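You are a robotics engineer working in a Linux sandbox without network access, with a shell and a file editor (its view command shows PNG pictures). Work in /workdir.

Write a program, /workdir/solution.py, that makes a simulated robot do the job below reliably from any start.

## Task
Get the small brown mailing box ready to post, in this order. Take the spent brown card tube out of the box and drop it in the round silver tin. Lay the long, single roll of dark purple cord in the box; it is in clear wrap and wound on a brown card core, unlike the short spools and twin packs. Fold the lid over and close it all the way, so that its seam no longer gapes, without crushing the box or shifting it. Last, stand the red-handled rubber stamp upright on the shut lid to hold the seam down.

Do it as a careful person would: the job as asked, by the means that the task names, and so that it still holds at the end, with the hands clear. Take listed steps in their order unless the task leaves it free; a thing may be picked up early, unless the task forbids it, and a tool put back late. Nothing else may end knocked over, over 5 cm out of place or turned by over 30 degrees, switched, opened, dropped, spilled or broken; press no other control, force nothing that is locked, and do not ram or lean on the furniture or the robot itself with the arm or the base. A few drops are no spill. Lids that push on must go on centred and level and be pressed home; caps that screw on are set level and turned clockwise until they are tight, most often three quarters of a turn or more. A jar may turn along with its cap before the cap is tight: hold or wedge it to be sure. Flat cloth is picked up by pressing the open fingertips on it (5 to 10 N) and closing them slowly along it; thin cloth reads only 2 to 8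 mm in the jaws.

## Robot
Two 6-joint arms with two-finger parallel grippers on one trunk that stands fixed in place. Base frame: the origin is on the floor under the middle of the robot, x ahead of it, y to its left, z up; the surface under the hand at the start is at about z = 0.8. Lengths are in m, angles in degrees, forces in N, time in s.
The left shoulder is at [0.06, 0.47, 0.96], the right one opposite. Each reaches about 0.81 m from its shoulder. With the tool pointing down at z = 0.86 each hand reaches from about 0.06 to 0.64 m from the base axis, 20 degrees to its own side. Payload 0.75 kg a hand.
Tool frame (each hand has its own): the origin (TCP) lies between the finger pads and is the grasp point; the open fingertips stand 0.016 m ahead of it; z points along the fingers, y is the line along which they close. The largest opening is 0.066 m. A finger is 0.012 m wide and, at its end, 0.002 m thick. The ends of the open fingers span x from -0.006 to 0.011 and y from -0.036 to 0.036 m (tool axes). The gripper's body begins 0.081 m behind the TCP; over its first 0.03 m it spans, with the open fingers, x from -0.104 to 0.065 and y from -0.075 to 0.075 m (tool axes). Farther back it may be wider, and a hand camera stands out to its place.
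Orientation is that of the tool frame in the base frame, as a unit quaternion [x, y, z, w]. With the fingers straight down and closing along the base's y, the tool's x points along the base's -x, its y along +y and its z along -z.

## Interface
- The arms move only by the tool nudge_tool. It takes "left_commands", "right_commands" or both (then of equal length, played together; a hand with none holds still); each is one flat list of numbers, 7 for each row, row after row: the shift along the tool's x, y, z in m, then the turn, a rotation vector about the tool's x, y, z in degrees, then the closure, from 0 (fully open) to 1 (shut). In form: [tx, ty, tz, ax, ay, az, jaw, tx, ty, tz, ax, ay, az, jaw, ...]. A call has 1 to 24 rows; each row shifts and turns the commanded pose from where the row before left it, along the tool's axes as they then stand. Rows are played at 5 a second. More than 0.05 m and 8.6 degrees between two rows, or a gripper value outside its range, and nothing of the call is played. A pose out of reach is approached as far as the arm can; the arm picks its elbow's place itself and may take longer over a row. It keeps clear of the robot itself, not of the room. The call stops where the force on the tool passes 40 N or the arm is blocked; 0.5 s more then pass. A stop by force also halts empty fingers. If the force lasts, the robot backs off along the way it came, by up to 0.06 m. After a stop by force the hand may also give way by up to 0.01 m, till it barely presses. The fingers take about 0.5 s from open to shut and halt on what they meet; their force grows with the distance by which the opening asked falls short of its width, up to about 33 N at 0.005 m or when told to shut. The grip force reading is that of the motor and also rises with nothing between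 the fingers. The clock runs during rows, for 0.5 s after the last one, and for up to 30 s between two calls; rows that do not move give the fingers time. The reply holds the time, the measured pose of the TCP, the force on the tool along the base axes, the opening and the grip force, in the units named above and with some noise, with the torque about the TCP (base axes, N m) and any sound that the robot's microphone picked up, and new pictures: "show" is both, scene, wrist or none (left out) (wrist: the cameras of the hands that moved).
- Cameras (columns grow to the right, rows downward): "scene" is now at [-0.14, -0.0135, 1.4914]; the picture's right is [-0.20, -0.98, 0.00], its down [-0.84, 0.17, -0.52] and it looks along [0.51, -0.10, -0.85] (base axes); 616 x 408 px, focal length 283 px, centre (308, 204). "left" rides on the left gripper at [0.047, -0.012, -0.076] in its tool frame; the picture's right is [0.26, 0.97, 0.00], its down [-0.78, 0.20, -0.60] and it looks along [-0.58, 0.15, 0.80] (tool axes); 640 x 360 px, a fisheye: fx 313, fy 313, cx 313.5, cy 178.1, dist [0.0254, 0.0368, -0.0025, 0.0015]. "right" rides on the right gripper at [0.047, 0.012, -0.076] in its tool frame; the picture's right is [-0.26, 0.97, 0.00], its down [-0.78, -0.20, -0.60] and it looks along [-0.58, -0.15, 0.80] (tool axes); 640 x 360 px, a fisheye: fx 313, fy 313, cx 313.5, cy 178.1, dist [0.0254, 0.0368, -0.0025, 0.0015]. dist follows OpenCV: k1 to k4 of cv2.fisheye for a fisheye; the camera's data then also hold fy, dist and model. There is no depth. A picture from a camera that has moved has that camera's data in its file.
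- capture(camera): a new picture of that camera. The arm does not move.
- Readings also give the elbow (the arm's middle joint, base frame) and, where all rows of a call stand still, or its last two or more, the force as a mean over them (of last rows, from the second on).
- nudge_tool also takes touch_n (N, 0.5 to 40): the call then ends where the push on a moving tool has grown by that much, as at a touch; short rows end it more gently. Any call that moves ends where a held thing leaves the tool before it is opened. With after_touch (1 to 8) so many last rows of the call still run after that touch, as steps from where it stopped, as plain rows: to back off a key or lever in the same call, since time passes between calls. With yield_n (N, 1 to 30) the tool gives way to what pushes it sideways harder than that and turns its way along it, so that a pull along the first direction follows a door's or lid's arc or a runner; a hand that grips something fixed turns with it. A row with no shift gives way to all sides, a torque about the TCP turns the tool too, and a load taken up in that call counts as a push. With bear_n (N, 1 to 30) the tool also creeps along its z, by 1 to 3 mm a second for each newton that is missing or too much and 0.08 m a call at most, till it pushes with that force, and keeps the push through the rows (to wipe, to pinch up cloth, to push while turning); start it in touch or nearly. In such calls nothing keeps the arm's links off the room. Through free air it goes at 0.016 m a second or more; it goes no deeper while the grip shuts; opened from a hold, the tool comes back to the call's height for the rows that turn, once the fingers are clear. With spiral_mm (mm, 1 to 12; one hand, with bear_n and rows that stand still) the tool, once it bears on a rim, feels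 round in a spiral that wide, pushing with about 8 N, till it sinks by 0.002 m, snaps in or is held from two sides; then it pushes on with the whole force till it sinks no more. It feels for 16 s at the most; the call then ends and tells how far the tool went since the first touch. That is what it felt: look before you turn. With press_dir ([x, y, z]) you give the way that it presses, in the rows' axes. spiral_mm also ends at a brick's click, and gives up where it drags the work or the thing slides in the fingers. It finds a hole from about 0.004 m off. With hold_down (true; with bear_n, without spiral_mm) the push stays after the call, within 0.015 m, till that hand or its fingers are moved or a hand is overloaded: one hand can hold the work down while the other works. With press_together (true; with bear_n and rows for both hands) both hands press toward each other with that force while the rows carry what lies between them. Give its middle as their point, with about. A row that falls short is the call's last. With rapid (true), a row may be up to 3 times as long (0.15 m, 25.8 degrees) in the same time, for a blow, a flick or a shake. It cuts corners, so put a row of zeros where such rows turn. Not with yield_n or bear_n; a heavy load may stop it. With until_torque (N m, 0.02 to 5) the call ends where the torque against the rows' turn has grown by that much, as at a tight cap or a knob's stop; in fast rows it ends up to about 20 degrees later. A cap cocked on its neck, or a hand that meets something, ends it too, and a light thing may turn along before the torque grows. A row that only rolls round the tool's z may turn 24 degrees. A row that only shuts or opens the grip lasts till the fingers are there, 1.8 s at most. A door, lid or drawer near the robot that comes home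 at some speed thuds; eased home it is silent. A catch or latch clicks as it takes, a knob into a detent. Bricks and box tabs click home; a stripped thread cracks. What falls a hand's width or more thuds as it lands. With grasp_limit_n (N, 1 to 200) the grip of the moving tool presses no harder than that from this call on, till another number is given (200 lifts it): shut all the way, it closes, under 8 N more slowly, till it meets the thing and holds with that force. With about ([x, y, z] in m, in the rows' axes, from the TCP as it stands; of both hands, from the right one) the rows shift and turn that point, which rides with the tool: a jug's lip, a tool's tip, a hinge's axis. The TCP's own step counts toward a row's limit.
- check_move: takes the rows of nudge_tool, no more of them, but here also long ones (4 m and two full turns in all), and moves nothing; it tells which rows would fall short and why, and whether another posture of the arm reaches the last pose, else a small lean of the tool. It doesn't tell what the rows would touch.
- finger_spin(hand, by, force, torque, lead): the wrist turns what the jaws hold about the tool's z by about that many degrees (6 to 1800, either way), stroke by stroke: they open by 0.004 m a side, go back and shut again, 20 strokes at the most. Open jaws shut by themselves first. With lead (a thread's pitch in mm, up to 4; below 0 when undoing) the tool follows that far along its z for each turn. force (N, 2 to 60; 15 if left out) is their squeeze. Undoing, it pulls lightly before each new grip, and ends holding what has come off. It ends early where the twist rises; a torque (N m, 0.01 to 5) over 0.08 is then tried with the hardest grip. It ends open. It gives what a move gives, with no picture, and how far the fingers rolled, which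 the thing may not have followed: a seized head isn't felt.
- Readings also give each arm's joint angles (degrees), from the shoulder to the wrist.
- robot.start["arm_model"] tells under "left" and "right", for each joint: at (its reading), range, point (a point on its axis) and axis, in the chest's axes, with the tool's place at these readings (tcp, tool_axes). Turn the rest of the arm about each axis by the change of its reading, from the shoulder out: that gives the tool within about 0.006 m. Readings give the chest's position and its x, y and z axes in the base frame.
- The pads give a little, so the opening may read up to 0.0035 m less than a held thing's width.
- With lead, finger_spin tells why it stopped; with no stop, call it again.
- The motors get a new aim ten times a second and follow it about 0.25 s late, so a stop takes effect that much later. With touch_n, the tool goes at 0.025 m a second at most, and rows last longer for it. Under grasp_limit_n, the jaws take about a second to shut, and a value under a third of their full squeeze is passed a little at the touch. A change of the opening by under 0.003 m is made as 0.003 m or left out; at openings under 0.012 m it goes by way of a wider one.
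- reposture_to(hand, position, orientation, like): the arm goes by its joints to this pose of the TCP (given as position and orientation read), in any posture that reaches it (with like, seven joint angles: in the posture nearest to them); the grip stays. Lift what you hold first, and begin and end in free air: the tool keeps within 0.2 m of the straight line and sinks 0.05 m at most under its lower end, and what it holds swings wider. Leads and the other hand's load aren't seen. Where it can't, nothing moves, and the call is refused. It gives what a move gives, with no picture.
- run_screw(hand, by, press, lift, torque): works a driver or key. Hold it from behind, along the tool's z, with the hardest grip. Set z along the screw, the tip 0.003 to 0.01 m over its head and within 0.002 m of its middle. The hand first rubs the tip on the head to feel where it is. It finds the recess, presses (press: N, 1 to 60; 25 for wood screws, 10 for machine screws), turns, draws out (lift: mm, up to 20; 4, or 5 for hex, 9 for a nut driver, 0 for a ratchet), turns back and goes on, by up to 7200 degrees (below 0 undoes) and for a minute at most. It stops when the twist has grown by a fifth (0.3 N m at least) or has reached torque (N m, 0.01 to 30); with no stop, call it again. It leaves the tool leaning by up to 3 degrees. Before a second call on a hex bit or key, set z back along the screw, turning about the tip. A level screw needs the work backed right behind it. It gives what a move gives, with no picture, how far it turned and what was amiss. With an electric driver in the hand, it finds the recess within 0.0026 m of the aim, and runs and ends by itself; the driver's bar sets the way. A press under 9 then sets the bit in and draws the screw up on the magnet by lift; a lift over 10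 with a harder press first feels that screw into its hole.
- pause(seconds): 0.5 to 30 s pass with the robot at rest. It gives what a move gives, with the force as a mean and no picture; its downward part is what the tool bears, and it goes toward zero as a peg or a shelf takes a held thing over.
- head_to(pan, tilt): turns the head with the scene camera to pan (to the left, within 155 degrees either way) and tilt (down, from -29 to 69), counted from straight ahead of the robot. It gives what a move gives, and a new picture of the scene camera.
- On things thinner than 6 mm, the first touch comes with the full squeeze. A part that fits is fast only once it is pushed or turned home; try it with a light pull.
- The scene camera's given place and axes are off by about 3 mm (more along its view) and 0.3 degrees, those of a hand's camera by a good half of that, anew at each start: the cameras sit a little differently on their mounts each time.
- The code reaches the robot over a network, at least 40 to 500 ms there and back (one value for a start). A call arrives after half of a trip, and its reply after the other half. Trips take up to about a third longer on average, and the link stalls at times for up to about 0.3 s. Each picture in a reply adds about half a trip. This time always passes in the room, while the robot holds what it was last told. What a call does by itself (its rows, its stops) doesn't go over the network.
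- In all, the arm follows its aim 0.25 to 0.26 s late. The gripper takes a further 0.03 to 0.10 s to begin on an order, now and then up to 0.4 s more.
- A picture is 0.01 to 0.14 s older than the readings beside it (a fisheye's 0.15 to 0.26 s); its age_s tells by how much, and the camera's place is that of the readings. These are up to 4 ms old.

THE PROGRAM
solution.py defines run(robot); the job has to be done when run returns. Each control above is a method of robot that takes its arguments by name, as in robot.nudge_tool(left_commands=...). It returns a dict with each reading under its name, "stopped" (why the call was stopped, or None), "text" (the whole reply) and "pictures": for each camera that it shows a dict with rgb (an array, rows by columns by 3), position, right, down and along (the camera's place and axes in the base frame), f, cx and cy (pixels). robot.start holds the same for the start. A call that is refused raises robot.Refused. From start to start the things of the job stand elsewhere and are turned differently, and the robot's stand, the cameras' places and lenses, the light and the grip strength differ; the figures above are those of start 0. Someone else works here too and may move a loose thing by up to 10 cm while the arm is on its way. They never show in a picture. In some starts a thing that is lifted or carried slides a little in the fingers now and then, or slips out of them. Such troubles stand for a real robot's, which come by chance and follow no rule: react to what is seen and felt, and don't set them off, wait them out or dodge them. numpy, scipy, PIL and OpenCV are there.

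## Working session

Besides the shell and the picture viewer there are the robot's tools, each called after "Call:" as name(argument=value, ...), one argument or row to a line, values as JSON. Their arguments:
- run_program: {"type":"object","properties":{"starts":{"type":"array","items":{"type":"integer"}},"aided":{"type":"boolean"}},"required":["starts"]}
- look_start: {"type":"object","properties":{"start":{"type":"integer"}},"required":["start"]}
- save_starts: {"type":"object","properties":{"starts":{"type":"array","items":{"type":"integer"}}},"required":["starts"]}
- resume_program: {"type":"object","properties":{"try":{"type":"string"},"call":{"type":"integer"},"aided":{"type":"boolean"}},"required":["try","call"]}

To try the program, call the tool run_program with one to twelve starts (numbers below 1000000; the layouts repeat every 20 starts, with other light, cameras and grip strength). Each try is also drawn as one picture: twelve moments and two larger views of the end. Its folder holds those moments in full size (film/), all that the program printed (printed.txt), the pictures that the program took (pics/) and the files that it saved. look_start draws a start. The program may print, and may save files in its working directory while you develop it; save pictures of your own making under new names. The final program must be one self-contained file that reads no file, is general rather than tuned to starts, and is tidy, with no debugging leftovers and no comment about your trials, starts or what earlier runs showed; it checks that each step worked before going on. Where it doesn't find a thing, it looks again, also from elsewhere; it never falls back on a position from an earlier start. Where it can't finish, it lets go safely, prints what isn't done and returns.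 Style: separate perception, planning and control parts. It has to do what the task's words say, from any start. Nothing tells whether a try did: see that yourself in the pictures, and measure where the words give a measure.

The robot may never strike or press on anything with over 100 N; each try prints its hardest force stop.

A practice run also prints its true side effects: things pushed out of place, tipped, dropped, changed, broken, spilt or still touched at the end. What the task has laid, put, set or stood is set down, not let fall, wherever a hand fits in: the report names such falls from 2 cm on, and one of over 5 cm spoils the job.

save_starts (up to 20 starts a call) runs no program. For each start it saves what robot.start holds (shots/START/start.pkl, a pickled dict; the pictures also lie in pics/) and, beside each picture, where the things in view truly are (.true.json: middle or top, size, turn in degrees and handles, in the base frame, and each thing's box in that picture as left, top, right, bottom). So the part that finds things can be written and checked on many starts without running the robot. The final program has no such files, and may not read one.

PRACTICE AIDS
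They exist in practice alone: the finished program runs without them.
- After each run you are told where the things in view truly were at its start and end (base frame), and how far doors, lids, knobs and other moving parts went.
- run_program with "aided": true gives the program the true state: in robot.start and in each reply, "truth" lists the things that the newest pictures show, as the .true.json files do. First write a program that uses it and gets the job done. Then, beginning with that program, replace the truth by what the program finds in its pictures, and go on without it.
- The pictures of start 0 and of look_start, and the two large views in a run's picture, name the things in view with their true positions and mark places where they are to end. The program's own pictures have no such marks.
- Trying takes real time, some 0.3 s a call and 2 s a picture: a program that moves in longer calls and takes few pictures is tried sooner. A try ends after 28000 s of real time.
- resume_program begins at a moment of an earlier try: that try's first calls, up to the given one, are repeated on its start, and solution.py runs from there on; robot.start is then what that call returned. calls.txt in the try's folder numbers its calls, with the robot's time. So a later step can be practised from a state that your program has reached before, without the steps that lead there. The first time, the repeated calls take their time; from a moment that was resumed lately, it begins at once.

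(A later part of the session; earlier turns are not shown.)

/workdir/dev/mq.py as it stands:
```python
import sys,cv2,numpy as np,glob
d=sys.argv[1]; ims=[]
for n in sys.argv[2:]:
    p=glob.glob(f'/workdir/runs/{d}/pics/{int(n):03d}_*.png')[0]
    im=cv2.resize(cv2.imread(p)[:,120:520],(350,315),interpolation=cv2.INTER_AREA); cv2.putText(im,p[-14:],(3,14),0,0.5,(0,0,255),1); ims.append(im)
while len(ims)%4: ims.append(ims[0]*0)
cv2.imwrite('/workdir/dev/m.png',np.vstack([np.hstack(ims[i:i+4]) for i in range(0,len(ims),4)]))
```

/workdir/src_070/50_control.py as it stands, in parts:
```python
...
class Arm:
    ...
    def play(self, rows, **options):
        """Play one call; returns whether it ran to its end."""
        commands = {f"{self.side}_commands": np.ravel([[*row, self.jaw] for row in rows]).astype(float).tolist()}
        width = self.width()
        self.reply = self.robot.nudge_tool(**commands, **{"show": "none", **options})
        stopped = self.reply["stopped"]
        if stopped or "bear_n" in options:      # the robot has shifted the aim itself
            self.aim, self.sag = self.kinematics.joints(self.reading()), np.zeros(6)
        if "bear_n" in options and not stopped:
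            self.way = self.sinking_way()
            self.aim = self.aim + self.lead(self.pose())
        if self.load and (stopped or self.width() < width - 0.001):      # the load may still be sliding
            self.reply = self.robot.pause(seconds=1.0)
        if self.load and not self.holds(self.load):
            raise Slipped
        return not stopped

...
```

View /workdir/dev/m72.png

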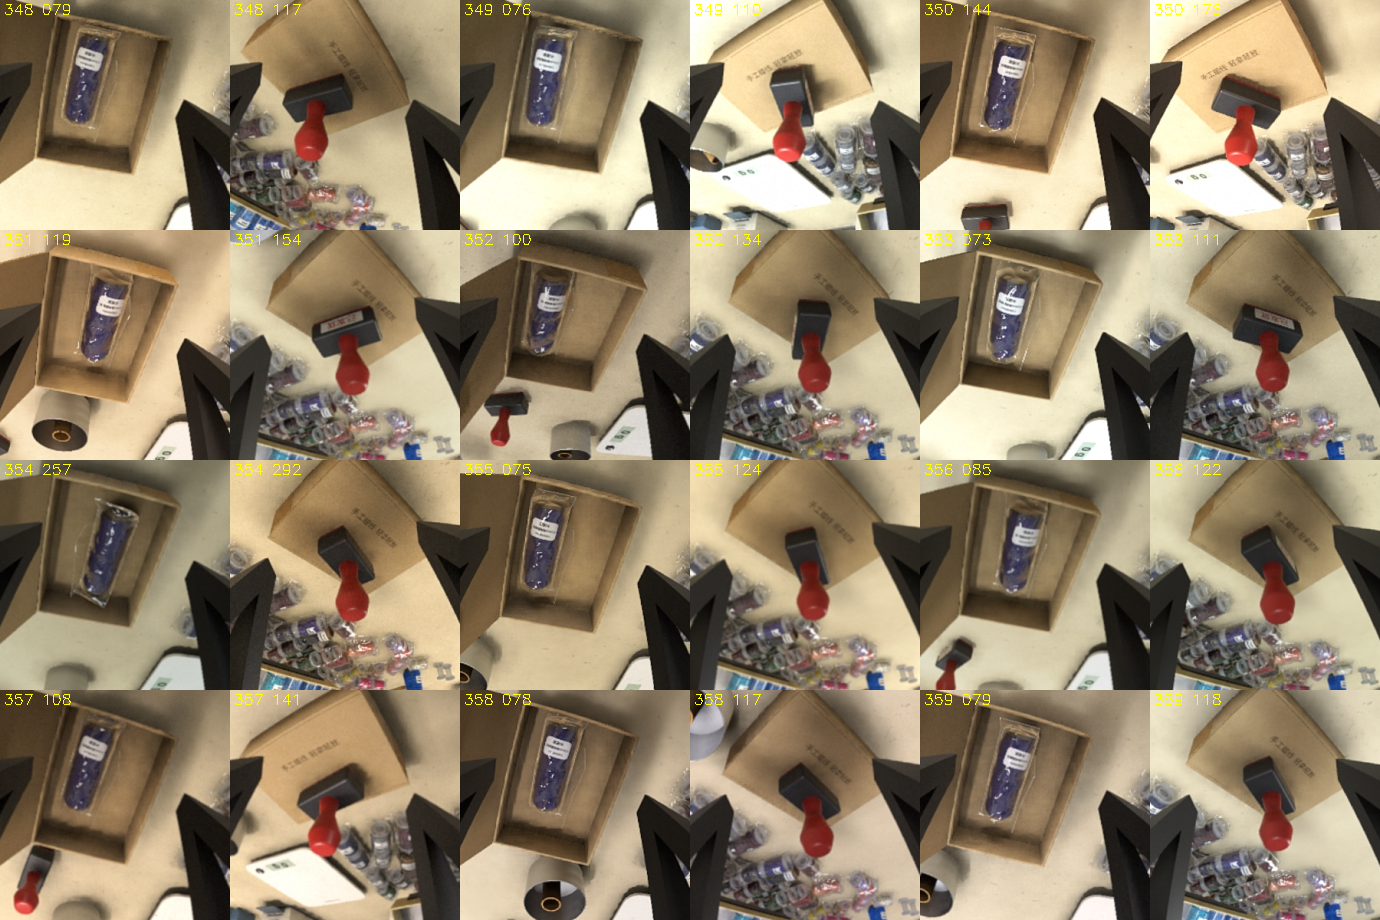

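```bash
cd /workdir/dev; python3 mq.py 072_start354 42 45 68 74 93 108 112 134 141 144 149 161 166 170 174 179 185 189 194 198; cp m.png m354a.png;  python3 mq.py 072_start354 205 212 216 232 235 248 257 269; cp m.png m354b.png; sed -n 44,140p ../runs/072_start354/calls.txt | cut -d' ' -f1,2,4 | sed 's/nudge_tool//' | tr '\n' ';'
```

```text
44 115.3 ;45 116.7 ;46 118.0 ;47 119.5 ;48 120.9 ;49 122.4 ;50 124.7 ;51 126.2 pause;52 128.2 ;53 129.9 ;54 131.2 ;55 132.0 ;56 139.2 ;57 143.6 ;58 148.7 ;59 149.4 ;60 150.7 ;61 151.7 ;62 152.4 ;63 153.6 ;64 156.3 ;65 157.9 ;66 159.3 ;67 161.7 ;68 163.0 ;69 164.4 ;70 165.8 ;71 167.1 ;72 168.5 ;73 169.8 ;74 171.2 ;75 172.4 ;76 173.1 ;77 174.1 ;78 176.7 ;79 177.8 ;80 179.8 ;81 181.4 ;82 182.4 ;83 187.8 ;84 188.9 ;85 190.7 ;86 191.8 head_to;87 193.3 head_to;88 194.7 ;89 195.4 ;90 205.9 ;91 208.4 ;92 209.2 ;93 210.5 ;94 211.7 ;95 214.2 ;96 215.8 ;97 217.2 ;98 218.8 ;99 220.1 ;100 221.5 ;101 222.8 ;102 224.2 ;103 225.6 ;104 226.9 ;105 228.9 ;106 230.4 pause;107 232.4 ;108 233.4 head_to;109 234.9 head_to;110 236.2 ;111 238.0 ;112 238.8 ;113 248.7 ;114 249.7 head_to;115 253.7 head_to;116 257.9 head_to;117 264.6 ;118 265.4 ;119 273.9 ;120 274.7 ;121 282.2 ;122 287.9 ;123 289.0 ;124 289.8 ;125 291.0 ;126 291.8 ;127 292.8 ;128 295.9 ;129 297.5 ;130 298.8 ;131 301.2 ;132 302.6 ;133 303.9 ;134 305.1 ;135 305.9 ;136 308.0 ;137 309.6 pause;138 310.9 ;139 312.2 ;140 313.0 ;
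```

View /workdir/dev/m354a.png

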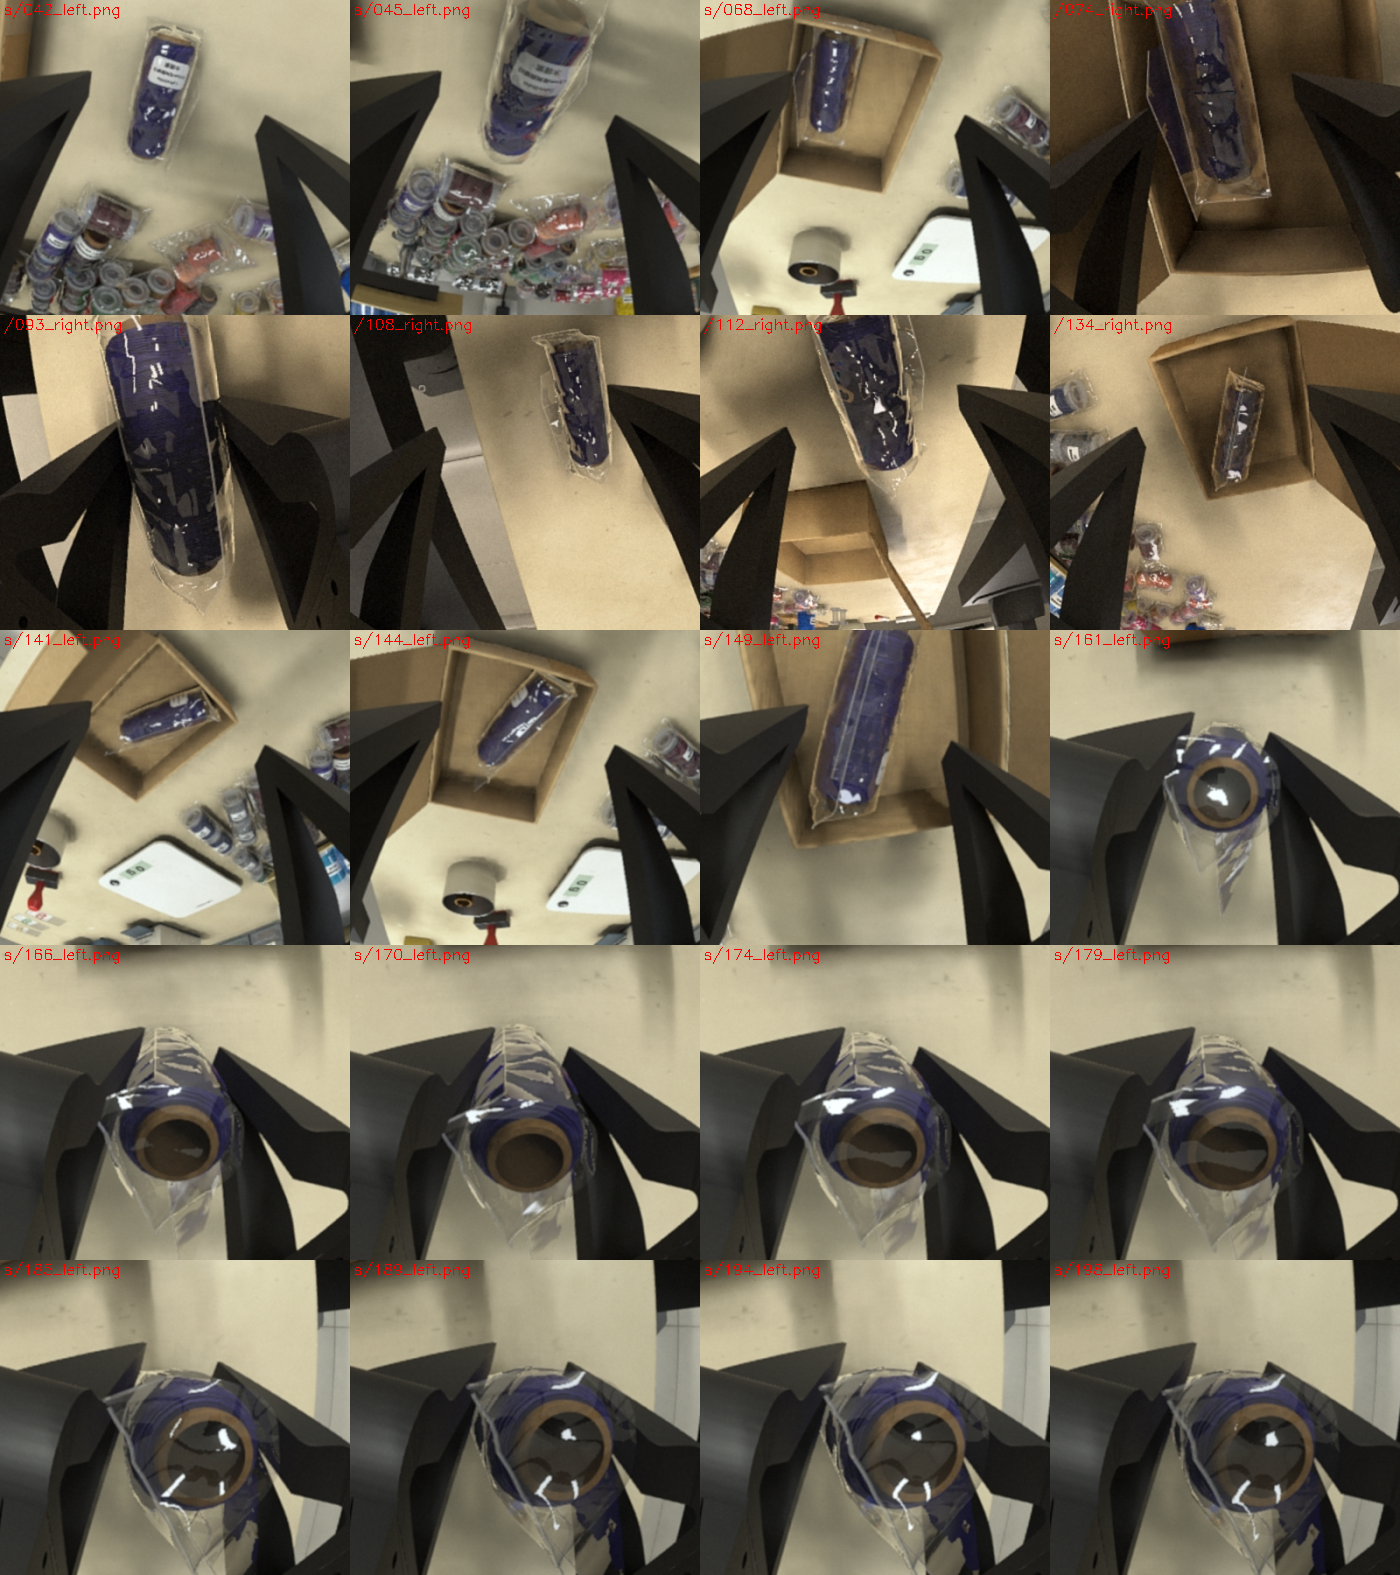

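View /workdir/dev/m354b.png

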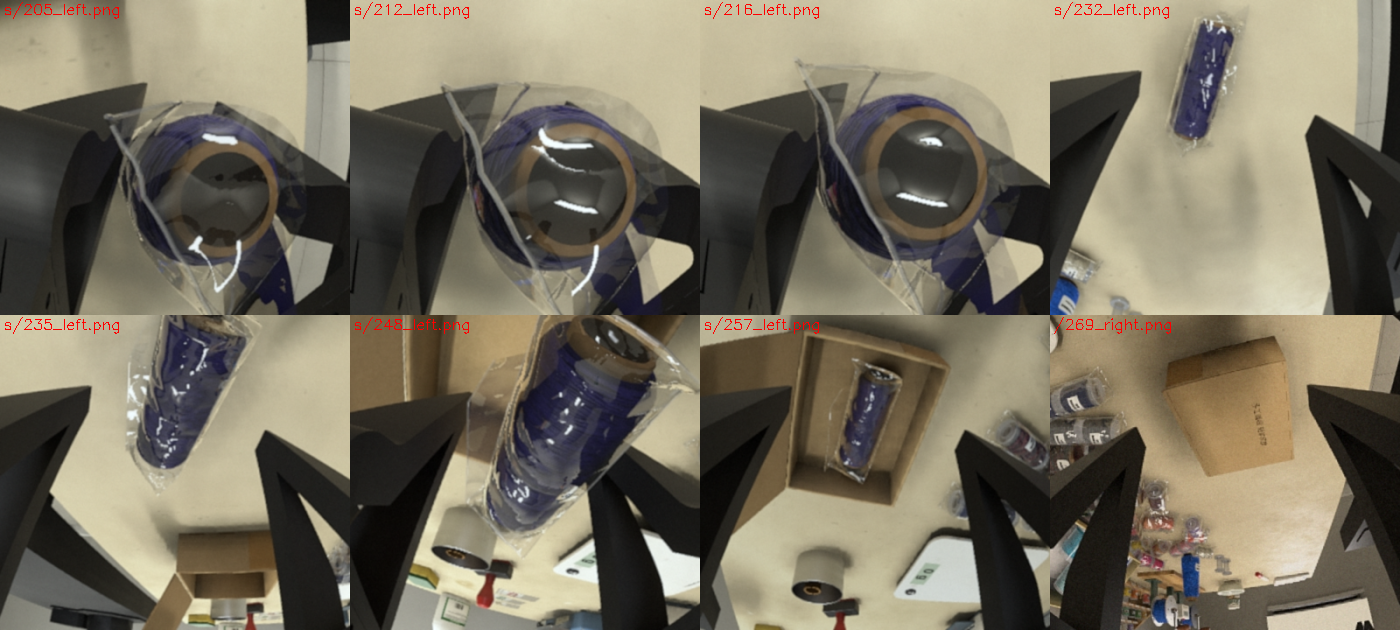

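View /workdir/runs/072_start354/film.png

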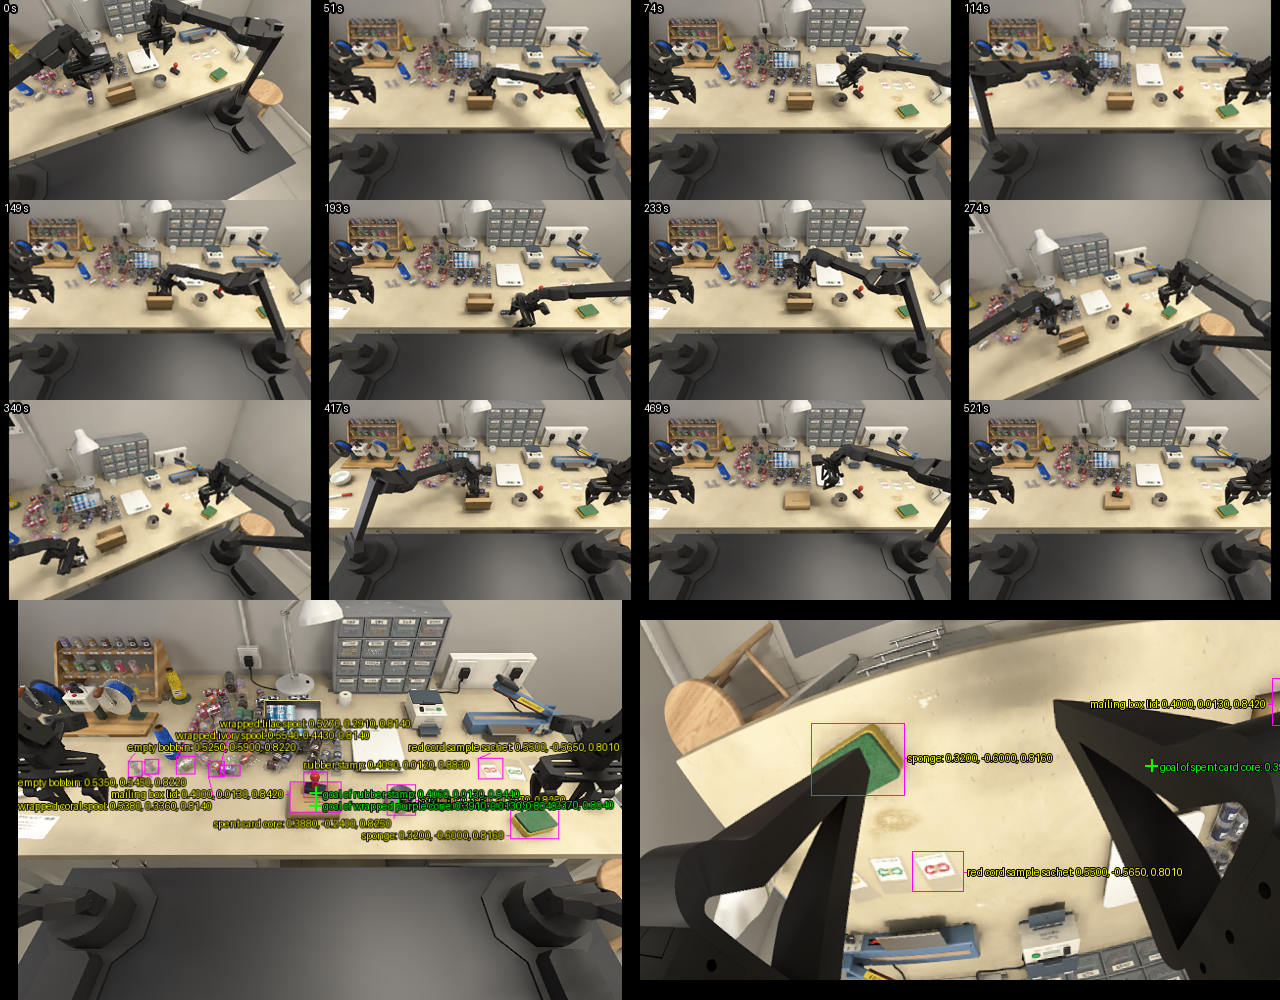

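```bash
cd /workdir; cat src/40_plan.py
```

```text
# ======================================================================== planning

HOVER = 0.04          # how far back from a grasp the hand takes its last look
HEADROOM = 0.026      # how far over a rim a load hangs before it is lowered
TIP = np.array([0.003, 0.0, 0.018])
EYE, GAZE = np.array([0.047, 0.0, -0.076]), np.array([-0.434, 0.0, 0.901])
BODY = np.concatenate([edge_points(cuboid((-0.028, 0.028), (-0.075, 0.075), (-0.111, -0.081)), 9),
                       edge_points(cuboid((-0.104, 0), (-0.028, 0.028), (-0.111, -0.081)), 6),
                       edge_points(cuboid((0.028, 0.065), (-0.034, 0.034), (-0.111, -0.07)), 4),
                       lathe([(0.045, -z) for z in np.arange(0.12, 0.26, 0.02)], 12)])

# The attitudes of the tool that are tried, and what each costs for leaning oddly.
ANGLES = cuboid(range(-180, 180, 15), range(-54, 67, 8), range(-24, 25, 8))
ATTITUDES = np.array([attitude(*angles) for angles in ANGLES])
ODDNESS = abs(ANGLES[:, 1] - 18) / 16 + abs(ANGLES[:, 2]) / 7

# Where a thing is to go: the spot under its middle, the ways that its z may point (None for any),
# the shifts from there at which it may be let go, the rim to pass over, the thing that the spot is in or on,
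# and the way out from there for each metre of height.
Goal = namedtuple("Goal", "spot ways shifts rim landmark exit", defaults=(UP,))
Transfer = namedtuple("Transfer", "cost arm grasp release goal")


class Kinematics:
    """An arm as waist, shoulder, elbow and a wrist whose three axes meet."""

    FLANGE = np.array([[0.0, 0.0, 1.0], [0.0, 1.0, 0.0], [-1.0, 0.0, 0.0]])
    LOW, HIGH = np.array([-150, -150, 28, -120, 12, -160]), np.array([150, -14, 150, 120, 118, 160])

    def __init__(self, start, side):
        model = start["arm_model"][side]
        shoulder, elbow, wrist = np.array(model["point"])[[1, 3, 5]]
        self.shoulder = shoulder + start["chest position"]
        self.upper, self.fore = np.linalg.norm(elbow - shoulder), np.linalg.norm(wrist - elbow)
        self.hand = np.linalg.norm(model["tcp"] - wrist)

    def joints(self, pose):
        """The joint angles for a pose, or for arrays of positions and axes."""
        a, b = self.upper, self.fore
        x, y, z = (pose[0] - self.hand * pose[1][..., 2] - self.shoulder).T
        far = np.sqrt(x * x + y * y + z * z).clip(0.05, a + b - 0.001)
        waist = np.arctan2(y, x)
        rise = np.arctan2(z, np.hypot(x, y)) + np.arccos((a * a + far * far - b * b) / (2 * a * far))
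        bend = np.arccos((far * far - a * a - b * b) / (2 * a * b))
        fore = Rotation.from_euler("ZY", np.transpose([waist, bend - rise])).inv().as_matrix()
        wrist = np.moveaxis(fore @ pose[1] @ self.FLANGE.T, (-2, -1), (0, 1))
        return np.degrees([waist, -rise, bend, np.arctan2(wrist[1, 0], -wrist[2, 0]),
                           np.arccos(wrist[0, 0].clip(-1, 1)), np.arctan2(wrist[0, 1], wrist[0, 2])]).T

    def pose(self, joints):
        upper = turn("ZY", joints[:2])
        fore = upper @ rotation([0, joints[2], 0])
        axes = fore @ turn("XYX", joints[3:]) @ self.FLANGE
        return self.shoulder + self.upper * upper[:, 0] + self.fore * fore[:, 0] + self.hand * axes[:, 2], axes

    def strain(self, *poses):
        """What the worst of the poses costs for a twisted wrist and for joints near the end of their range."""
        joints = np.array([self.joints(pose) for pose in poses])
        room = np.minimum(joints - self.LOW, self.HIGH - joints).min(-1)
        cost = 0.7 * (12 - room).clip(0) + abs(joints[..., 3]) / 40 + abs(joints[..., 5]) / 45
        return np.where(room < 0, np.inf, cost).max(0)

    def lifted(self, pose, heights):
        """The pose raised by each of the heights, as far as the joints' ranges allow."""
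        joints = self.joints((pose[0] + np.outer(heights, UP), np.array([pose[1]] * len(heights))))
        joints = joints.clip(np.minimum(self.LOW, joints[0]), np.maximum(self.HIGH, joints[0]))
        return [self.pose(row) for row in joints]

    def sweep(self, start, end, step):
        """Poses on the way that the joints take from start to end, each kept in its range."""
        first, last = self.joints(start), self.joints(end).clip(self.LOW, self.HIGH)
        count = max(len(between(start, end, step, 500 * step)), int(abs(last - first).max() / (500 * step)))
        return [self.pose(joints) for joints in np.linspace(first, last, count + 1)[1:]]


def hand_points(width, load=None):
    """Points all over the hand and over its load, in the tool frame."""
    blocks = load.blocks() if load else []
    return np.concatenate([*finger_points(width), BODY] + [edge_points(block_corners(block), 5) for block in blocks])


class Room:
    """How far each place over the bench is from the nearest of some blocks, up to FAR."""

    CELL, UNIT, FAR = 0.002, 0.0002, 0.035
    CORNER, LAST = np.array([0.1, -0.64, TABLE - 0.01]), np.array([290, 640, 135])

    def __init__(self, blocks):
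        self.gaps = np.full(self.LAST + 1, self.FAR / self.UNIT, np.uint8)
        for block in blocks:
            ((position, axes), low, high), corners = block, block_corners(block)
            span = tuple(map(slice, self.cells(corners.min(0) - self.FAR), self.cells(corners.max(0) + self.FAR) + 1))
            lines = [first + self.CELL * cells for first, cells in zip(self.CORNER - position, np.ogrid[span])]
            squares = 0
            for axis, least, most in zip(axes.T, low, high):
                along = sum(np.float32(line * share) for line, share in zip(lines, axis) if abs(share) > 1e-4)
                squares = squares + np.maximum(least - along, along - most).clip(0) ** 2
            self.gaps[span] = np.minimum(self.gaps[span], np.sqrt(squares) / self.UNIT)

    def cells(self, points):
        return np.rint((points - self.CORNER) / self.CELL).astype(int).clip(0, self.LAST)

    def clearance(self, pose, points):
        """The least distance of the tool's points from the blocks."""
        return self.gaps[tuple(self.cells(placed(pose, points)).T)].min() * self.UNIT

    def risk(self, poses, points, margin=0.011):
        """What it costs that the tool comes nearer to the blocks than the margin."""
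        gap = np.inf
        for pose in poses:
            gap = min(gap, self.clearance(pose, points))
            if gap < 0.001:
                return np.inf
        return 16 * max(0, 1 - gap / margin) ** 1.5


def ranked(costs, surcharge, bound, count=1):
    """The cheapest options under the bound as (total cost, index); the slow surcharge is asked sparingly."""
    best = []
    for index in np.argsort(costs):
        if costs[index] >= (best[-1][0] if len(best) == count else bound):
            break
        total = costs[index] + surcharge(index)
        if total < bound:
            best = sorted(best + [(total, index)])[:count]
    return best


def route(kinematics, start, goal, points, room, step, margin=0.025):
    """The way to the goal that rises no more than it takes to keep the margin, as far as that can be kept."""
    ends = [(pose[0], room.clearance(pose, points) - 0.003) for pose in (start, goal)]

    def shortfall(pose):
        wanted = min(margin, *(gap + 0.3 * np.linalg.norm(pose[0] - position) for position, gap in ends))
        return max(0, wanted - room.clearance(pose, points))

    way = [start] + kinematics.sweep(start, goal, 0.006)
    if any(map(shortfall, way)):
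        lifts = np.arange(0, 0.24, 0.006)
        columns = [kinematics.lifted(pose, lifts) for pose in way]
        costs = np.array([[shortfall(pose) for pose in column] for column in columns]) * 5000 + 25 * lifts + 1
        way = [columns[station][level] for station, level in cheapest_profile(costs)]
    return thinned(way + [goal], step, 7)


def cheapest_profile(costs):
    """The cells (station, level) of the cheapest walk through all stations that begins and ends on level 0."""
    levels = np.arange(costs.shape[1])
    totals, entries = np.where(levels == 0, 0.0, np.inf), []
    for column in costs:
        sums = np.cumsum(column)
        options = totals[:, None] + abs(sums - sums[:, None]) + column[np.minimum.outer(levels, levels)]
        totals = options.min(0)
        entries.append(options.argmin(0))
    cells, level = [], 0
    for station in reversed(range(len(costs))):
        entry = entries[station][level]
        cells += [(station, passed) for passed in np.linspace(level, entry, abs(entry - level) + 1, dtype=int)]
        level = entry
    return cells[::-1]


def viewpoint(arm, bench, point, tool, distance):
    """A pose, with axes near the given ones, whose camera looks at the point from that far; or None."""
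    tools = np.concatenate([[tool], ATTITUDES[(ANGLES[:, 2] == 0) & (ANGLES[:, 1] > -20)]])
    positions = point - tools @ (EYE + distance * GAZE)
    turns = np.degrees(Rotation.from_matrix(tools @ tool.T).magnitude())
    flatness = np.degrees(np.arccos(-(tools @ GAZE)[:, 2]))
    costs = arm.kinematics.strain((positions, tools)) + turns / 10 + (flatness - 46).clip(0) / 4
    points, room = hand_points(arm.OPEN, arm.load), Room(bench.blocks(type(arm.load)))
    screens = bench[Box].blocks() if Box in bench else []

    def surcharge(index):
        pose = positions[index], tools[index]
        return room.risk([pose], points, 0.03) + 15 * screened(placed(pose, EYE), point[None], screens)[0]

    return next(((positions[index], tools[index]) for _, index in ranked(costs, surcharge, 50)), None)


def heading(tool):
    """The yaw of the tool's attitude."""
    return bearing(-tool[:, 0])


def lowest_tip(tools, width):
    """How far the lower fingertip is above the TCP."""
    return (tools[..., 2, :] @ cuboid((-0.002, 0.007), (-width / 2, width / 2), [0.017]).T).min(-1)


def backed(pose, distance):
    return moved(pose, -distance * pose[1][..., 2])


def in_hand(grasp, thing):
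    """The thing in the tool frame, as the closing fingers will centre and turn it."""
    position, axes = chained(inverse(grasp), thing.pose())
    centre = placed((position, axes), thing.centre()) * [1, 0, 1]
    axes = swing(axes[:, 2], unit(axes[:, 2] * [1, 0, 1])) @ axes
    return thing.at(centre - axes @ thing.centre(), axes)


def plan_grasps(arm, bench, room, thing, count):
    """The cheapest poses in which to close the fingers on the thing, as (cost, pose)."""
    axis, handle = thing.pose()[1][:, 2], placed(thing.pose(), thing.handle())
    tools = turn("Z", [bearing(axis) * (abs(axis[2]) < 0.9)]) @ ATTITUDES
    square = abs(tools[:, :, 1] @ axis) < np.sin(np.radians(thing.SKEW))
    tools, oddness = (np.repeat(values[square], len(thing.GRIPS), 0) for values in (tools, ODDNESS))
    along, beside, short = np.resize(thing.GRIPS, (len(tools), 3)).T[..., None]
    poses = handle + along * axis + beside * tools[:, :, 1] - short * tools[:, :, 2], tools
    costs = (oddness + thing.insecurity(tools) + (250 * abs(along) + 550 * abs(beside) + 250 * short).ravel()
             + arm.kinematics.strain(poses, backed(poses, HOVER), moved(poses, 0.05 * UP)))
    opening = bench.opening(thing)
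    costs[poses[0][:, 2] + lowest_tip(tools, opening) < bench.floor(handle, type(thing)) + 0.001] = np.inf
    points, between_tips = hand_points(opening), cuboid((-0.002, 0.007), np.arange(-0.5, 0.5, 0.04) * opening, [0.017])

    def surcharge(index):
        pose = poses[0][index], tools[index]
        if room.clearance(pose, between_tips) < 0.001:
            return np.inf
        return room.risk([pose, backed(pose, HOVER / 2), backed(pose, HOVER), moved(pose, 0.03 * UP)], points)

    return [(cost, (poses[0][index], tools[index])) for cost, index in ranked(costs, surcharge, 30, count)]


def over_rim(release, load, goal):
    """The pose over the release in which the load hangs clear of the goal's rim."""
    bottom = placed(release, np.concatenate(load.corners()))[:, 2].min()
    return moved(release, goal.exit * (goal.rim + HEADROOM - bottom))


def plan_release(arm, room, load, goal, width, near=None):
    """The cheapest pose, if possible with axes near the given ones, in which to let go of the load."""
    tools, costs = ATTITUDES, ODDNESS
    if near is not None:
        tools = np.concatenate([[near], tools])
        costs = np.r_[0, costs] / 2 + np.degrees(Rotation.from_matrix(tools @ near.T).magnitude()) / 5
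    if goal.ways is not None:
        axes = tools @ load.pose()[1][:, 2]
        wanted = goal.ways[(axes @ goal.ways.T).argmax(1)]
        close = (axes * wanted).sum(1) > np.cos(np.radians(10))
        tools, costs = (swing(axes, wanted) @ tools)[close], costs[close]
    bottoms = np.minimum((tools[:, 2] @ np.concatenate(load.corners()).T).min(1), lowest_tip(tools, width) - 0.001)
    outline = tools[:, :2] @ np.concatenate([block_corners(block) for block in load.blocks()]).T
    positions = goal.spot - np.c_[(outline.min(2) + outline.max(2)) / 2, bottoms]
    positions = np.concatenate([positions + shift for shift in goal.shifts])
    tools = np.concatenate([tools] * len(goal.shifts))
    rise = goal.exit * (goal.rim + HEADROOM - goal.spot[2])
    costs = (np.concatenate([costs + shift @ shift / 0.012 ** 2 for shift in goal.shifts])
             + arm.kinematics.strain((positions, tools), (positions + rise, tools)))
    points = hand_points(width + load.SLACK)

    def surcharge(index):
        return room.risk([(positions[index] + rise * share, tools[index]) for share in (0, 0.3, 0.6, 1)], points)

    return next(((cost, (positions[index], tools[index])) for cost, index in ranked(costs, surcharge, 30)),
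                (np.inf, None))


def plan_holds(arms, bench, room, thing):
    """The cheapest grasps of all arms, as (cost, arm, pose)."""
    holds = [(cost, arm, grasp) for arm in arms for cost, grasp in plan_grasps(arm, bench, room, thing, 60)]
    return sorted(holds, key=lambda hold: hold[0])


def plan_transfer(holds, room, thing, goal):
    """The cheapest way to take the thing to the goal by one of the holds."""
    best = Transfer(np.inf, None, None, None, goal)
    for cost, arm, grasp in holds:
        if cost < best.cost:
            extra, release = plan_release(arm, room, in_hand(grasp, thing), goal, thing.WIDTH)
            if cost + extra < best.cost:
                best = Transfer(cost + extra, arm, grasp, release, goal)
    return best


def free_spots(bench, kind, near):
    """A few bare spots on the bench, apart from each other, the nearest to a point first."""
    spots = np.insert(grid(0.3, 0.02) + [0.3, near[1]], 2, TABLE, axis=1)
    taken = np.concatenate([edge_points(corners, 8) for thing in bench.others(kind) for corners in thing.corners()])
    chosen = []
    for spot in sorted(spots[abs(spots[:, 0] - 0.34) < 0.09], key=lambda spot: np.linalg.norm(spot - near)):
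        if (all(np.linalg.norm(spot - other) > 0.09 for other in chosen)
                and np.linalg.norm((taken - spot)[:, :2], axis=1).min() > 0.07):
            chosen.append(spot)
    return chosen[:4]


def on_bench(spot, ways):
    return Goal(spot, ways, np.zeros((1, 3)), TABLE, None)


def plan_lift(arms, bench, thing, goal):
    """The transfer that only lifts a thing that lies at its goal, so that it can be set down again."""
    holds = plan_holds(arms, bench, Room(bench.blocks(type(thing))), thing)
    cost, arm, grasp = holds[0] if holds else (np.inf, None, None)
    return Transfer(cost, arm, grasp, grasp, goal)


def plan_move(arms, bench, thing, goal):
    """The transfer to the goal or, if that is awkward, to a stop on the bench from which it is easier."""
    room = Room(bench.blocks(type(thing)))
    holds = plan_holds(arms, bench, room, thing)
    best = plan_transfer(holds, room, thing, goal)
    bound = best.cost - 6
    for spot in free_spots(bench, type(thing), thing.middle()):
        for height, axes in thing.stops():
            if holds and bound > max(12, holds[0][0] + 2):
                first = plan_transfer(holds, room, thing, on_bench(spot, axes[None, :, 2]))
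                if first.cost < bound:
                    stopped = thing.at(spot + height * UP, axes)
                    onward = plan_transfer(plan_holds(arms, bench, room, stopped), room, stopped, goal)
                    if onward.cost < bound:
                        best, bound = first, max(first.cost, onward.cost)
    return best


def likely_pushes(bench, thing):
    """Spots behind the thing, each with the shift of a fingertip that takes it into the open; the best first."""
    balls, pushes = thing.balls(), []
    handy = bench[Box].middle()[0] + 0.02 if bench[Box].inset(balls).min() > 0 else 0.36
    tightest = min(bench.wall_gaps(balls).min(), thing.BALL) - 0.003

    def openness(points):
        gaps = bench.wall_gaps(points).clip(0, 0.035) - 0.1 * abs(points[..., 0] - handy)
        return np.mean(gaps.mean(-1) + gaps.max(-1))

    for way in lathe([(1, 0)], 24):
        tips = balls.mean(0) - np.outer(np.arange(0.004, 0.08, 0.001), way)
        spans = np.linalg.norm((balls - tips[:, None])[..., :2], axis=2) - thing.BALL
        tips[:, 2] = balls[spans.argmin(1), 2] + 0.4 * thing.BALL
        last = np.argmax((spans.min(1) > 0.02) | (bench.wall_gaps(tips) < 0.0025))
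        leeway = spans[last].min()
        stages = balls + np.multiply.outer([0.008, 0.018, 0.028], way)[:, None]
        shift = way * (leeway + 0.028)
        passage = bench.wall_gaps(np.linspace(tips[last], tips[last] + shift, 12))
        if bench.wall_gaps(stages).min() > tightest and passage.min() > min(passage[0], 0.012) - 0.0005:
            gain = openness(stages) - openness(balls)
            pushes.append((gain * max(leeway + 0.005, 0.0001), tips[last], shift))
    return [push[1:] for push in sorted(pushes, key=lambda push: -push[0])[:6]]


def plan_nudge(arms, bench, thing):
    """An arm, the pose in which its shut fingertips stand behind the thing, and their shift; or None."""
    room, points, options = Room(bench.blocks(type(thing))), hand_points(0), []
    points = points[points[:, 2] < 0.005]
    for rank, (tip, shift) in enumerate(likely_pushes(bench, thing)):
        poses = tip - ATTITUDES @ TIP, ATTITUDES

        def surcharge(index):
            pose = poses[0][index] + 0.003 * unit(shift), ATTITUDES[index]      # the fingers may brush the wall
            return room.risk([pose, backed(pose, HOVER / 2), backed(pose, HOVER), moved(pose, shift)], points)

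        for arm in arms:
            costs = (3 * rank + ODDNESS / 2 + 3 * abs(ATTITUDES[:, :, 0] @ unit(shift))
                     + arm.kinematics.strain(poses, backed(poses, HOVER)))
            options += [(cost, (arm, (poses[0][index], ATTITUDES[index]), shift))
                        for cost, index in ranked(costs, surcharge, 40)]
    return min(options, key=lambda option: option[0], default=(0, None))[1]


def plan_fold(arms, bench):
    """An arm, and the poses in which its shut fingertips push the lid over and ease it home."""
    box = bench[Box]
    angles = np.r_[np.arange(box.angle + 20, 12, -5), np.arange(10, -1, -0.6)]
    radii = np.interp(angles, (0, 90), (0.0855, 0.088))      # the fingertip rolls on the lid
    tips = np.array([placed(box.opened(angle).lid(), [radius, 0, 0.001]) for angle, radius in zip(angles, radii)])
    level = ANGLES[:, 2] == 0
    tools, points = ATTITUDES[level], hand_points(0)
    points = points[points[:, 2] < -0.035]
    stages = [(tip, Room(bench.blocks(Box) + box.opened(min(angle, box.angle)).blocks()))
              for tip, angle in zip(tips[::3], angles[::3])]

    def surcharge(index):
        tool = tools[index]
        return max(room.risk([(tip - tool @ TIP, tool)], points, 0.015) for tip, room in stages)

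    options = []
    for arm in arms:
        costs = ODDNESS[level] + arm.kinematics.strain(*((tip - tools @ TIP, tools) for tip, _ in stages))
        options += [(cost, arm, tools[index]) for cost, index in ranked(costs, surcharge, 30)]
    if not options:
        return None, []
    _, arm, tool = min(options, key=lambda option: option[0])
    return arm, [(tip - tool @ TIP, tool) for tip in tips]
```

```bash
cd /workdir; cat src/30_find.py; cat dev/mk.sh; ls dev; cat dev/rec.py | head -60
```

```text
# How sure the sighting is (from 0 to 1), the thing as seen, and the view's error that goes with it.
Sighting = namedtuple("Sighting", "rating thing error")


def likeness(view, thing):
    """How well, from 0 to 1, the thing's hues show within its outline and stay within it."""
    if not thing.HUES:
        return 1.0
    outside = np.ones_like(view.open)
    cv2.fillConvexPoly(outside, view.hull(np.concatenate(thing.corners())), 0)
    gaps = cv2.distanceTransform(outside, cv2.DIST_L2, 3) / view.pixels_per_metre(thing.middle())
    inner, outer = (view.logs[zone & (view.open > 0)] for zone in (gaps < 0.001, (0.003 < gaps) & (gaps < 0.022)))
    if min(len(inner), len(outer)) < 10:
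        return 0.0
    around = np.median(outer[outer.sum(1) >= np.median(outer.sum(1))], axis=0)
    inner, outer = (((logs - around) @ np.transpose(thing.HUES)).min(1).clip(0, 1) for logs in (inner, outer))
    kept, spilt = (inner > 0.75).sum(), (outer > 0.75).sum()
    return np.percentile(inner, 85) * kept / (kept + 2 * spilt + 1)


def likely_poses(view, bench, thing, places, stances):
    """Yield the thing in distinct poses, on the places and in the stances, the best scoring first."""
    eye, axes = view.camera()
    places = places[(unit(places - eye) @ axes[:, 2] > 0.5) & view.sees(view.project(places + 0.015 * UP))]
    size = 0.22 * (eye[2] - TABLE)
    cells = np.unique(np.round(places / [size, size, 0.01]), axis=0, return_inverse=True)[1].ravel()
    rated = []
    for group in (places[cells == cell] for cell in np.unique(cells)):
        middle = group.mean(0)
        step = thing.STEP * view.pixels_per_metre(middle)
        for height, axes in stances:
            trial = thing.at(middle + height * UP, axes)
            shifts = view.project(trial.middle() + group - middle) - view.project(trial.middle())
            scores = Outline(view, trial, 2 * step).scores(view, shifts, 0.7 + 0.8 * step)
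            rated.append((scores.max(), trial.at(group[scores.argmax()] + height * UP, axes)))
    best = []
    for _, trial in sorted(rated, key=lambda rating: -rating[0]):
        if bench.admits(trial) and all(np.linalg.norm(trial.middle() - other.middle()) > 0.015
                                       or abs(trial.axes[:, 2] @ other.axes[:, 2]) < 0.93 for other in best):
            best.append(trial)
            yield trial


def best_sighting(sightings):
    return max(sightings, key=lambda sighting: sighting.rating, default=Sighting(0.0, None, None))


def find(view, bench, kind, centre, reach):
    """Search the view for a thing of that kind up to reach from centre."""
    thing = bench.get(kind) or kind(centre)
    view = view.suited_to(thing, bench.others(kind))
    places = np.insert(grid(reach, kind.STEP) + centre[:2], 2, TABLE, axis=1)
    places = places[(WORK_AREA[0] < places[:, :2]).all(1) & (places[:, :2] < WORK_AREA[1]).all(1)]
    places[:, 2] = bench.floor(places, kind)
    by_walls = places[bench.wall_gaps(places) < 0.035]
    trials = [(trial, perched) for perched, options in enumerate(((places, kind.STANCES), (by_walls, kind.PERCHES)))
              for trial in itertools.islice(likely_poses(view, bench, thing, *options), 7)]
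    settled = kind in bench and not issubclass(kind, Portable)
    if settled:
        trials.append((thing.at(*thing.pose()), False))
    error, sightings = view.error, []
    for trial, perched in trials:
        view.error, trial.spread = error, np.array(kind.SPREAD)
        trial.spread[2:5] += perched * np.array([0.002, 4, 4])
        rating = Fit(view, trial).refine() * likeness(view, trial) * bench.admits(trial)
        (x, y, z), shown = trial.middle(), exposure(view, trial)
        rating *= min(1, 0.2 + 1.3 * shown)
        if x > STOCK_LINE - 0.015:      # only its whole outline tells a thing from the spools there
            rating *= shown ** 2
        away = np.hypot(x - centre[0], y - centre[1])
        surprise = (0.3 * away + settled * min(8 * away, 0.07) + 4 * max(0, x - STOCK_LINE)
                    + 0.05 * abs(trial.axes[2, 2] - thing.axes[2, 2]) + perched * 3 * (z - TABLE - 0.01))
        sightings.append(Sighting(rating - surprise, trial, view.error))
    return best_sighting(sightings)


def align(view, bench, kind, reach, rolls=(0,)):
    """Find the hand's error from a thing that is taken to be in its place.

    The thing may seem to lie up to reach off, and the hand may be rolled by any of rolls.
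    """
    view = view.suited_to(bench[kind], bench.others(kind))
    error, sightings = view.error, []
    for roll in rolls:
        view.error, trial = error, copy.deepcopy(bench[kind])
        trial.spread = np.array([0.001, 0.001, 0, 0, 0, 1, 8])[:len(trial.state)]
        fit = Fit(view, trial)
        view.error = error + np.eye(6)[5] * roll
        fit.slide(reach)
        sightings.append(Sighting(fit.refine(), trial, view.error))
    return best_sighting(sightings)


def read_label(view, roll):
    """The roll, which is known to lie flat if the label makes the top of one end brighter than the other."""
    position, axis = roll.pose()[0], roll.pose()[1][:, 2]
    for end, shift in itertools.product((axis, -axis), (0, 0.005, 0.01)):
        side = unit(np.cross(end, UP))
        roll = roll.at(position, np.c_[np.cross(side, end), side, end])
        pixels = [view.project(placed(moved(roll.pose(), shift * end), patch))
                  for patch in (Roll.LABEL, Roll.LABEL_RIM, Roll.LABEL * [1, 1, -1])]
        label, rim, cord = (view.sample(view.logs, patch)[:, 1] for patch in pixels)
        label, rim = np.percentile(label, 40) - np.median(cord), np.percentile(rim, 65) - np.median(cord)
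        roll.flat = bool(view.sees(np.concatenate(pixels)).mean() > 0.9 and label > 0.43)
        roll.drooping = bool(roll.flat and rim < 0.7 * label)
        if roll.flat:
            break
    return roll


def find_in_hand(view, load):
    """Fit the load, whose pose is given in the tool frame, to its hand's view; it may or may not have slid."""
    view, sightings = view.from_tool().suited_to(load), []
    for pitch, (shift, freedom) in itertools.product(load.PITCHES, ((0, 0.25), (0, 1), (-0.015, 1), (0.015, 1))):
        trial = load.at(*chained((np.array([shift, 0, 0]), rotation([0, pitch, 0])), load.pose()))
        trial.spread = np.array([0.008 * freedom, 0.002, 0.004, 2, 6 * freedom, 4])
        fit = Fit(view, trial)
        fit.slide(0.006 * freedom)
        rating = fit.refine() * likeness(view, trial)
        surprise = degrees_between(trial.pose()[1], load.pose()[1]) / 300
        sightings.append(Sighting(rating - surprise - 4 * np.linalg.norm(trial.middle() - load.middle()), trial, None))
    return best_sighting(sightings)


#!/bin/bash
# mk.sh [extras] -> traced solution.py ; mk.sh final -> clean
cd /workdir
if [ "$1" = final ]; then cat src/*.py > solution.py; else cat src/*.py dev/trace.py "$@" dev/rec.py > solution.py; fi
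python3 -m py_compile solution.py && wc -l solution.py
ad.py
aim.sh
an2.py
an3.py
aud.py
base.py
bx.py
c.sh
common.py
ctl0.py
drop.py
drop2.py
drop3.py
drops.py
e1.py
e2.py
e3.py
e4.py
e5.py
e6.py
ed.py
efit.py
exp1.py
exp10.py
exp11.py
exp12.py
exp2.py
exp3.py
exp4.py
exp5.py
exp6.py
exp7.py
exp8.py
exp9.py
f1.py
f2.py
f3.py
f4.py
f5.py
f6.py
f7.py
f8.py
fin.py
final_v1.py.txt
final_v2.py.txt
final_v3.py.txt
fing.py
g1.py
g2.py
g3.py
g4.py
g5.py
g6.py
hist.py
k1.py
k2.py
k3.py
kin.py
l1.py
lib.py
ls.py
m.png
m2.png
m354a.png
m354b.png
m72.png
mk.sh
mm.py
mont.py
mq.py
n1.py
n10.py
n11.py
n12.py
n13.py
n2.py
n3.py
n4.py
n5.py
n6.py
n7.py
n8.py
n9.py
o.sh
off.py
only_roll.py
p1.py
p2.py
q1.py
q10.py
q11.py
q12.py
q13.py
q14.py
q15.py
q16.py
q2.py
q3.py
q4.py
q5.py
q6.py
q7.py
q8.py
q9.py
r1.py
r2.py
r3.py
rec.py
ref.pkl
refind.py
replay.py
rf.py
s1.py
s2.py
s3.py
s4.py
s5.py
shape.py
src_tilt
t1.py
t10.py
t11.py
t12.py
t13.py
t2.py
t3.py
t4.pkl
t4.py
t5.py
t6.py
t7.pkl
t7.py
t8.py
t9.py
tab.py
trace.py
truecam.py
truestart.py
truth.py
twist.py
v.py
w1.py
w2.py
w3.py
w4.py


class _Recorder:
    def __init__(self, robot):
        self._r = robot; self.start = robot.start; self.Refused = robot.Refused; self.log = []
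        self._add('start', {}, robot.start)
    def _add(self, name, kw, s):
        d = {k: v for k, v in s.items() if k not in ('pictures',)}
        d['pictures'] = {c: dict(p) for c, p in s.get('pictures', {}).items()}
        d['call'] = (name, kw); self.log.append(d)
    def __getattr__(self, name):
        f = getattr(self._r, name)
        def g(**kw):
            assert len(self.log) < 330, 'too many calls'
            s = f(**kw); self._add(name, kw, s); return s
        return g
_run = run
def run(robot):
    import pickle, traceback
    np.set_printoptions(suppress=True, linewidth=200)
    r = _Recorder(robot); globals()['REC'] = r
    import io, contextlib
    buf = io.StringIO(); tb = None
    with contextlib.redirect_stdout(buf):
        try: _run(r)
        except Exception: tb = traceback.format_exc()
    open('out.txt', 'w').write(buf.getvalue() + (tb or ''))
    print('\n'.join(l[:200] for l in buf.getvalue().splitlines() if not l.startswith(('left', 'right', ' ', '#')))[-900:])
    if tb: print(tb[-500:])
    pickle.dump(r.log, open('log.pkl', 'wb'))
```

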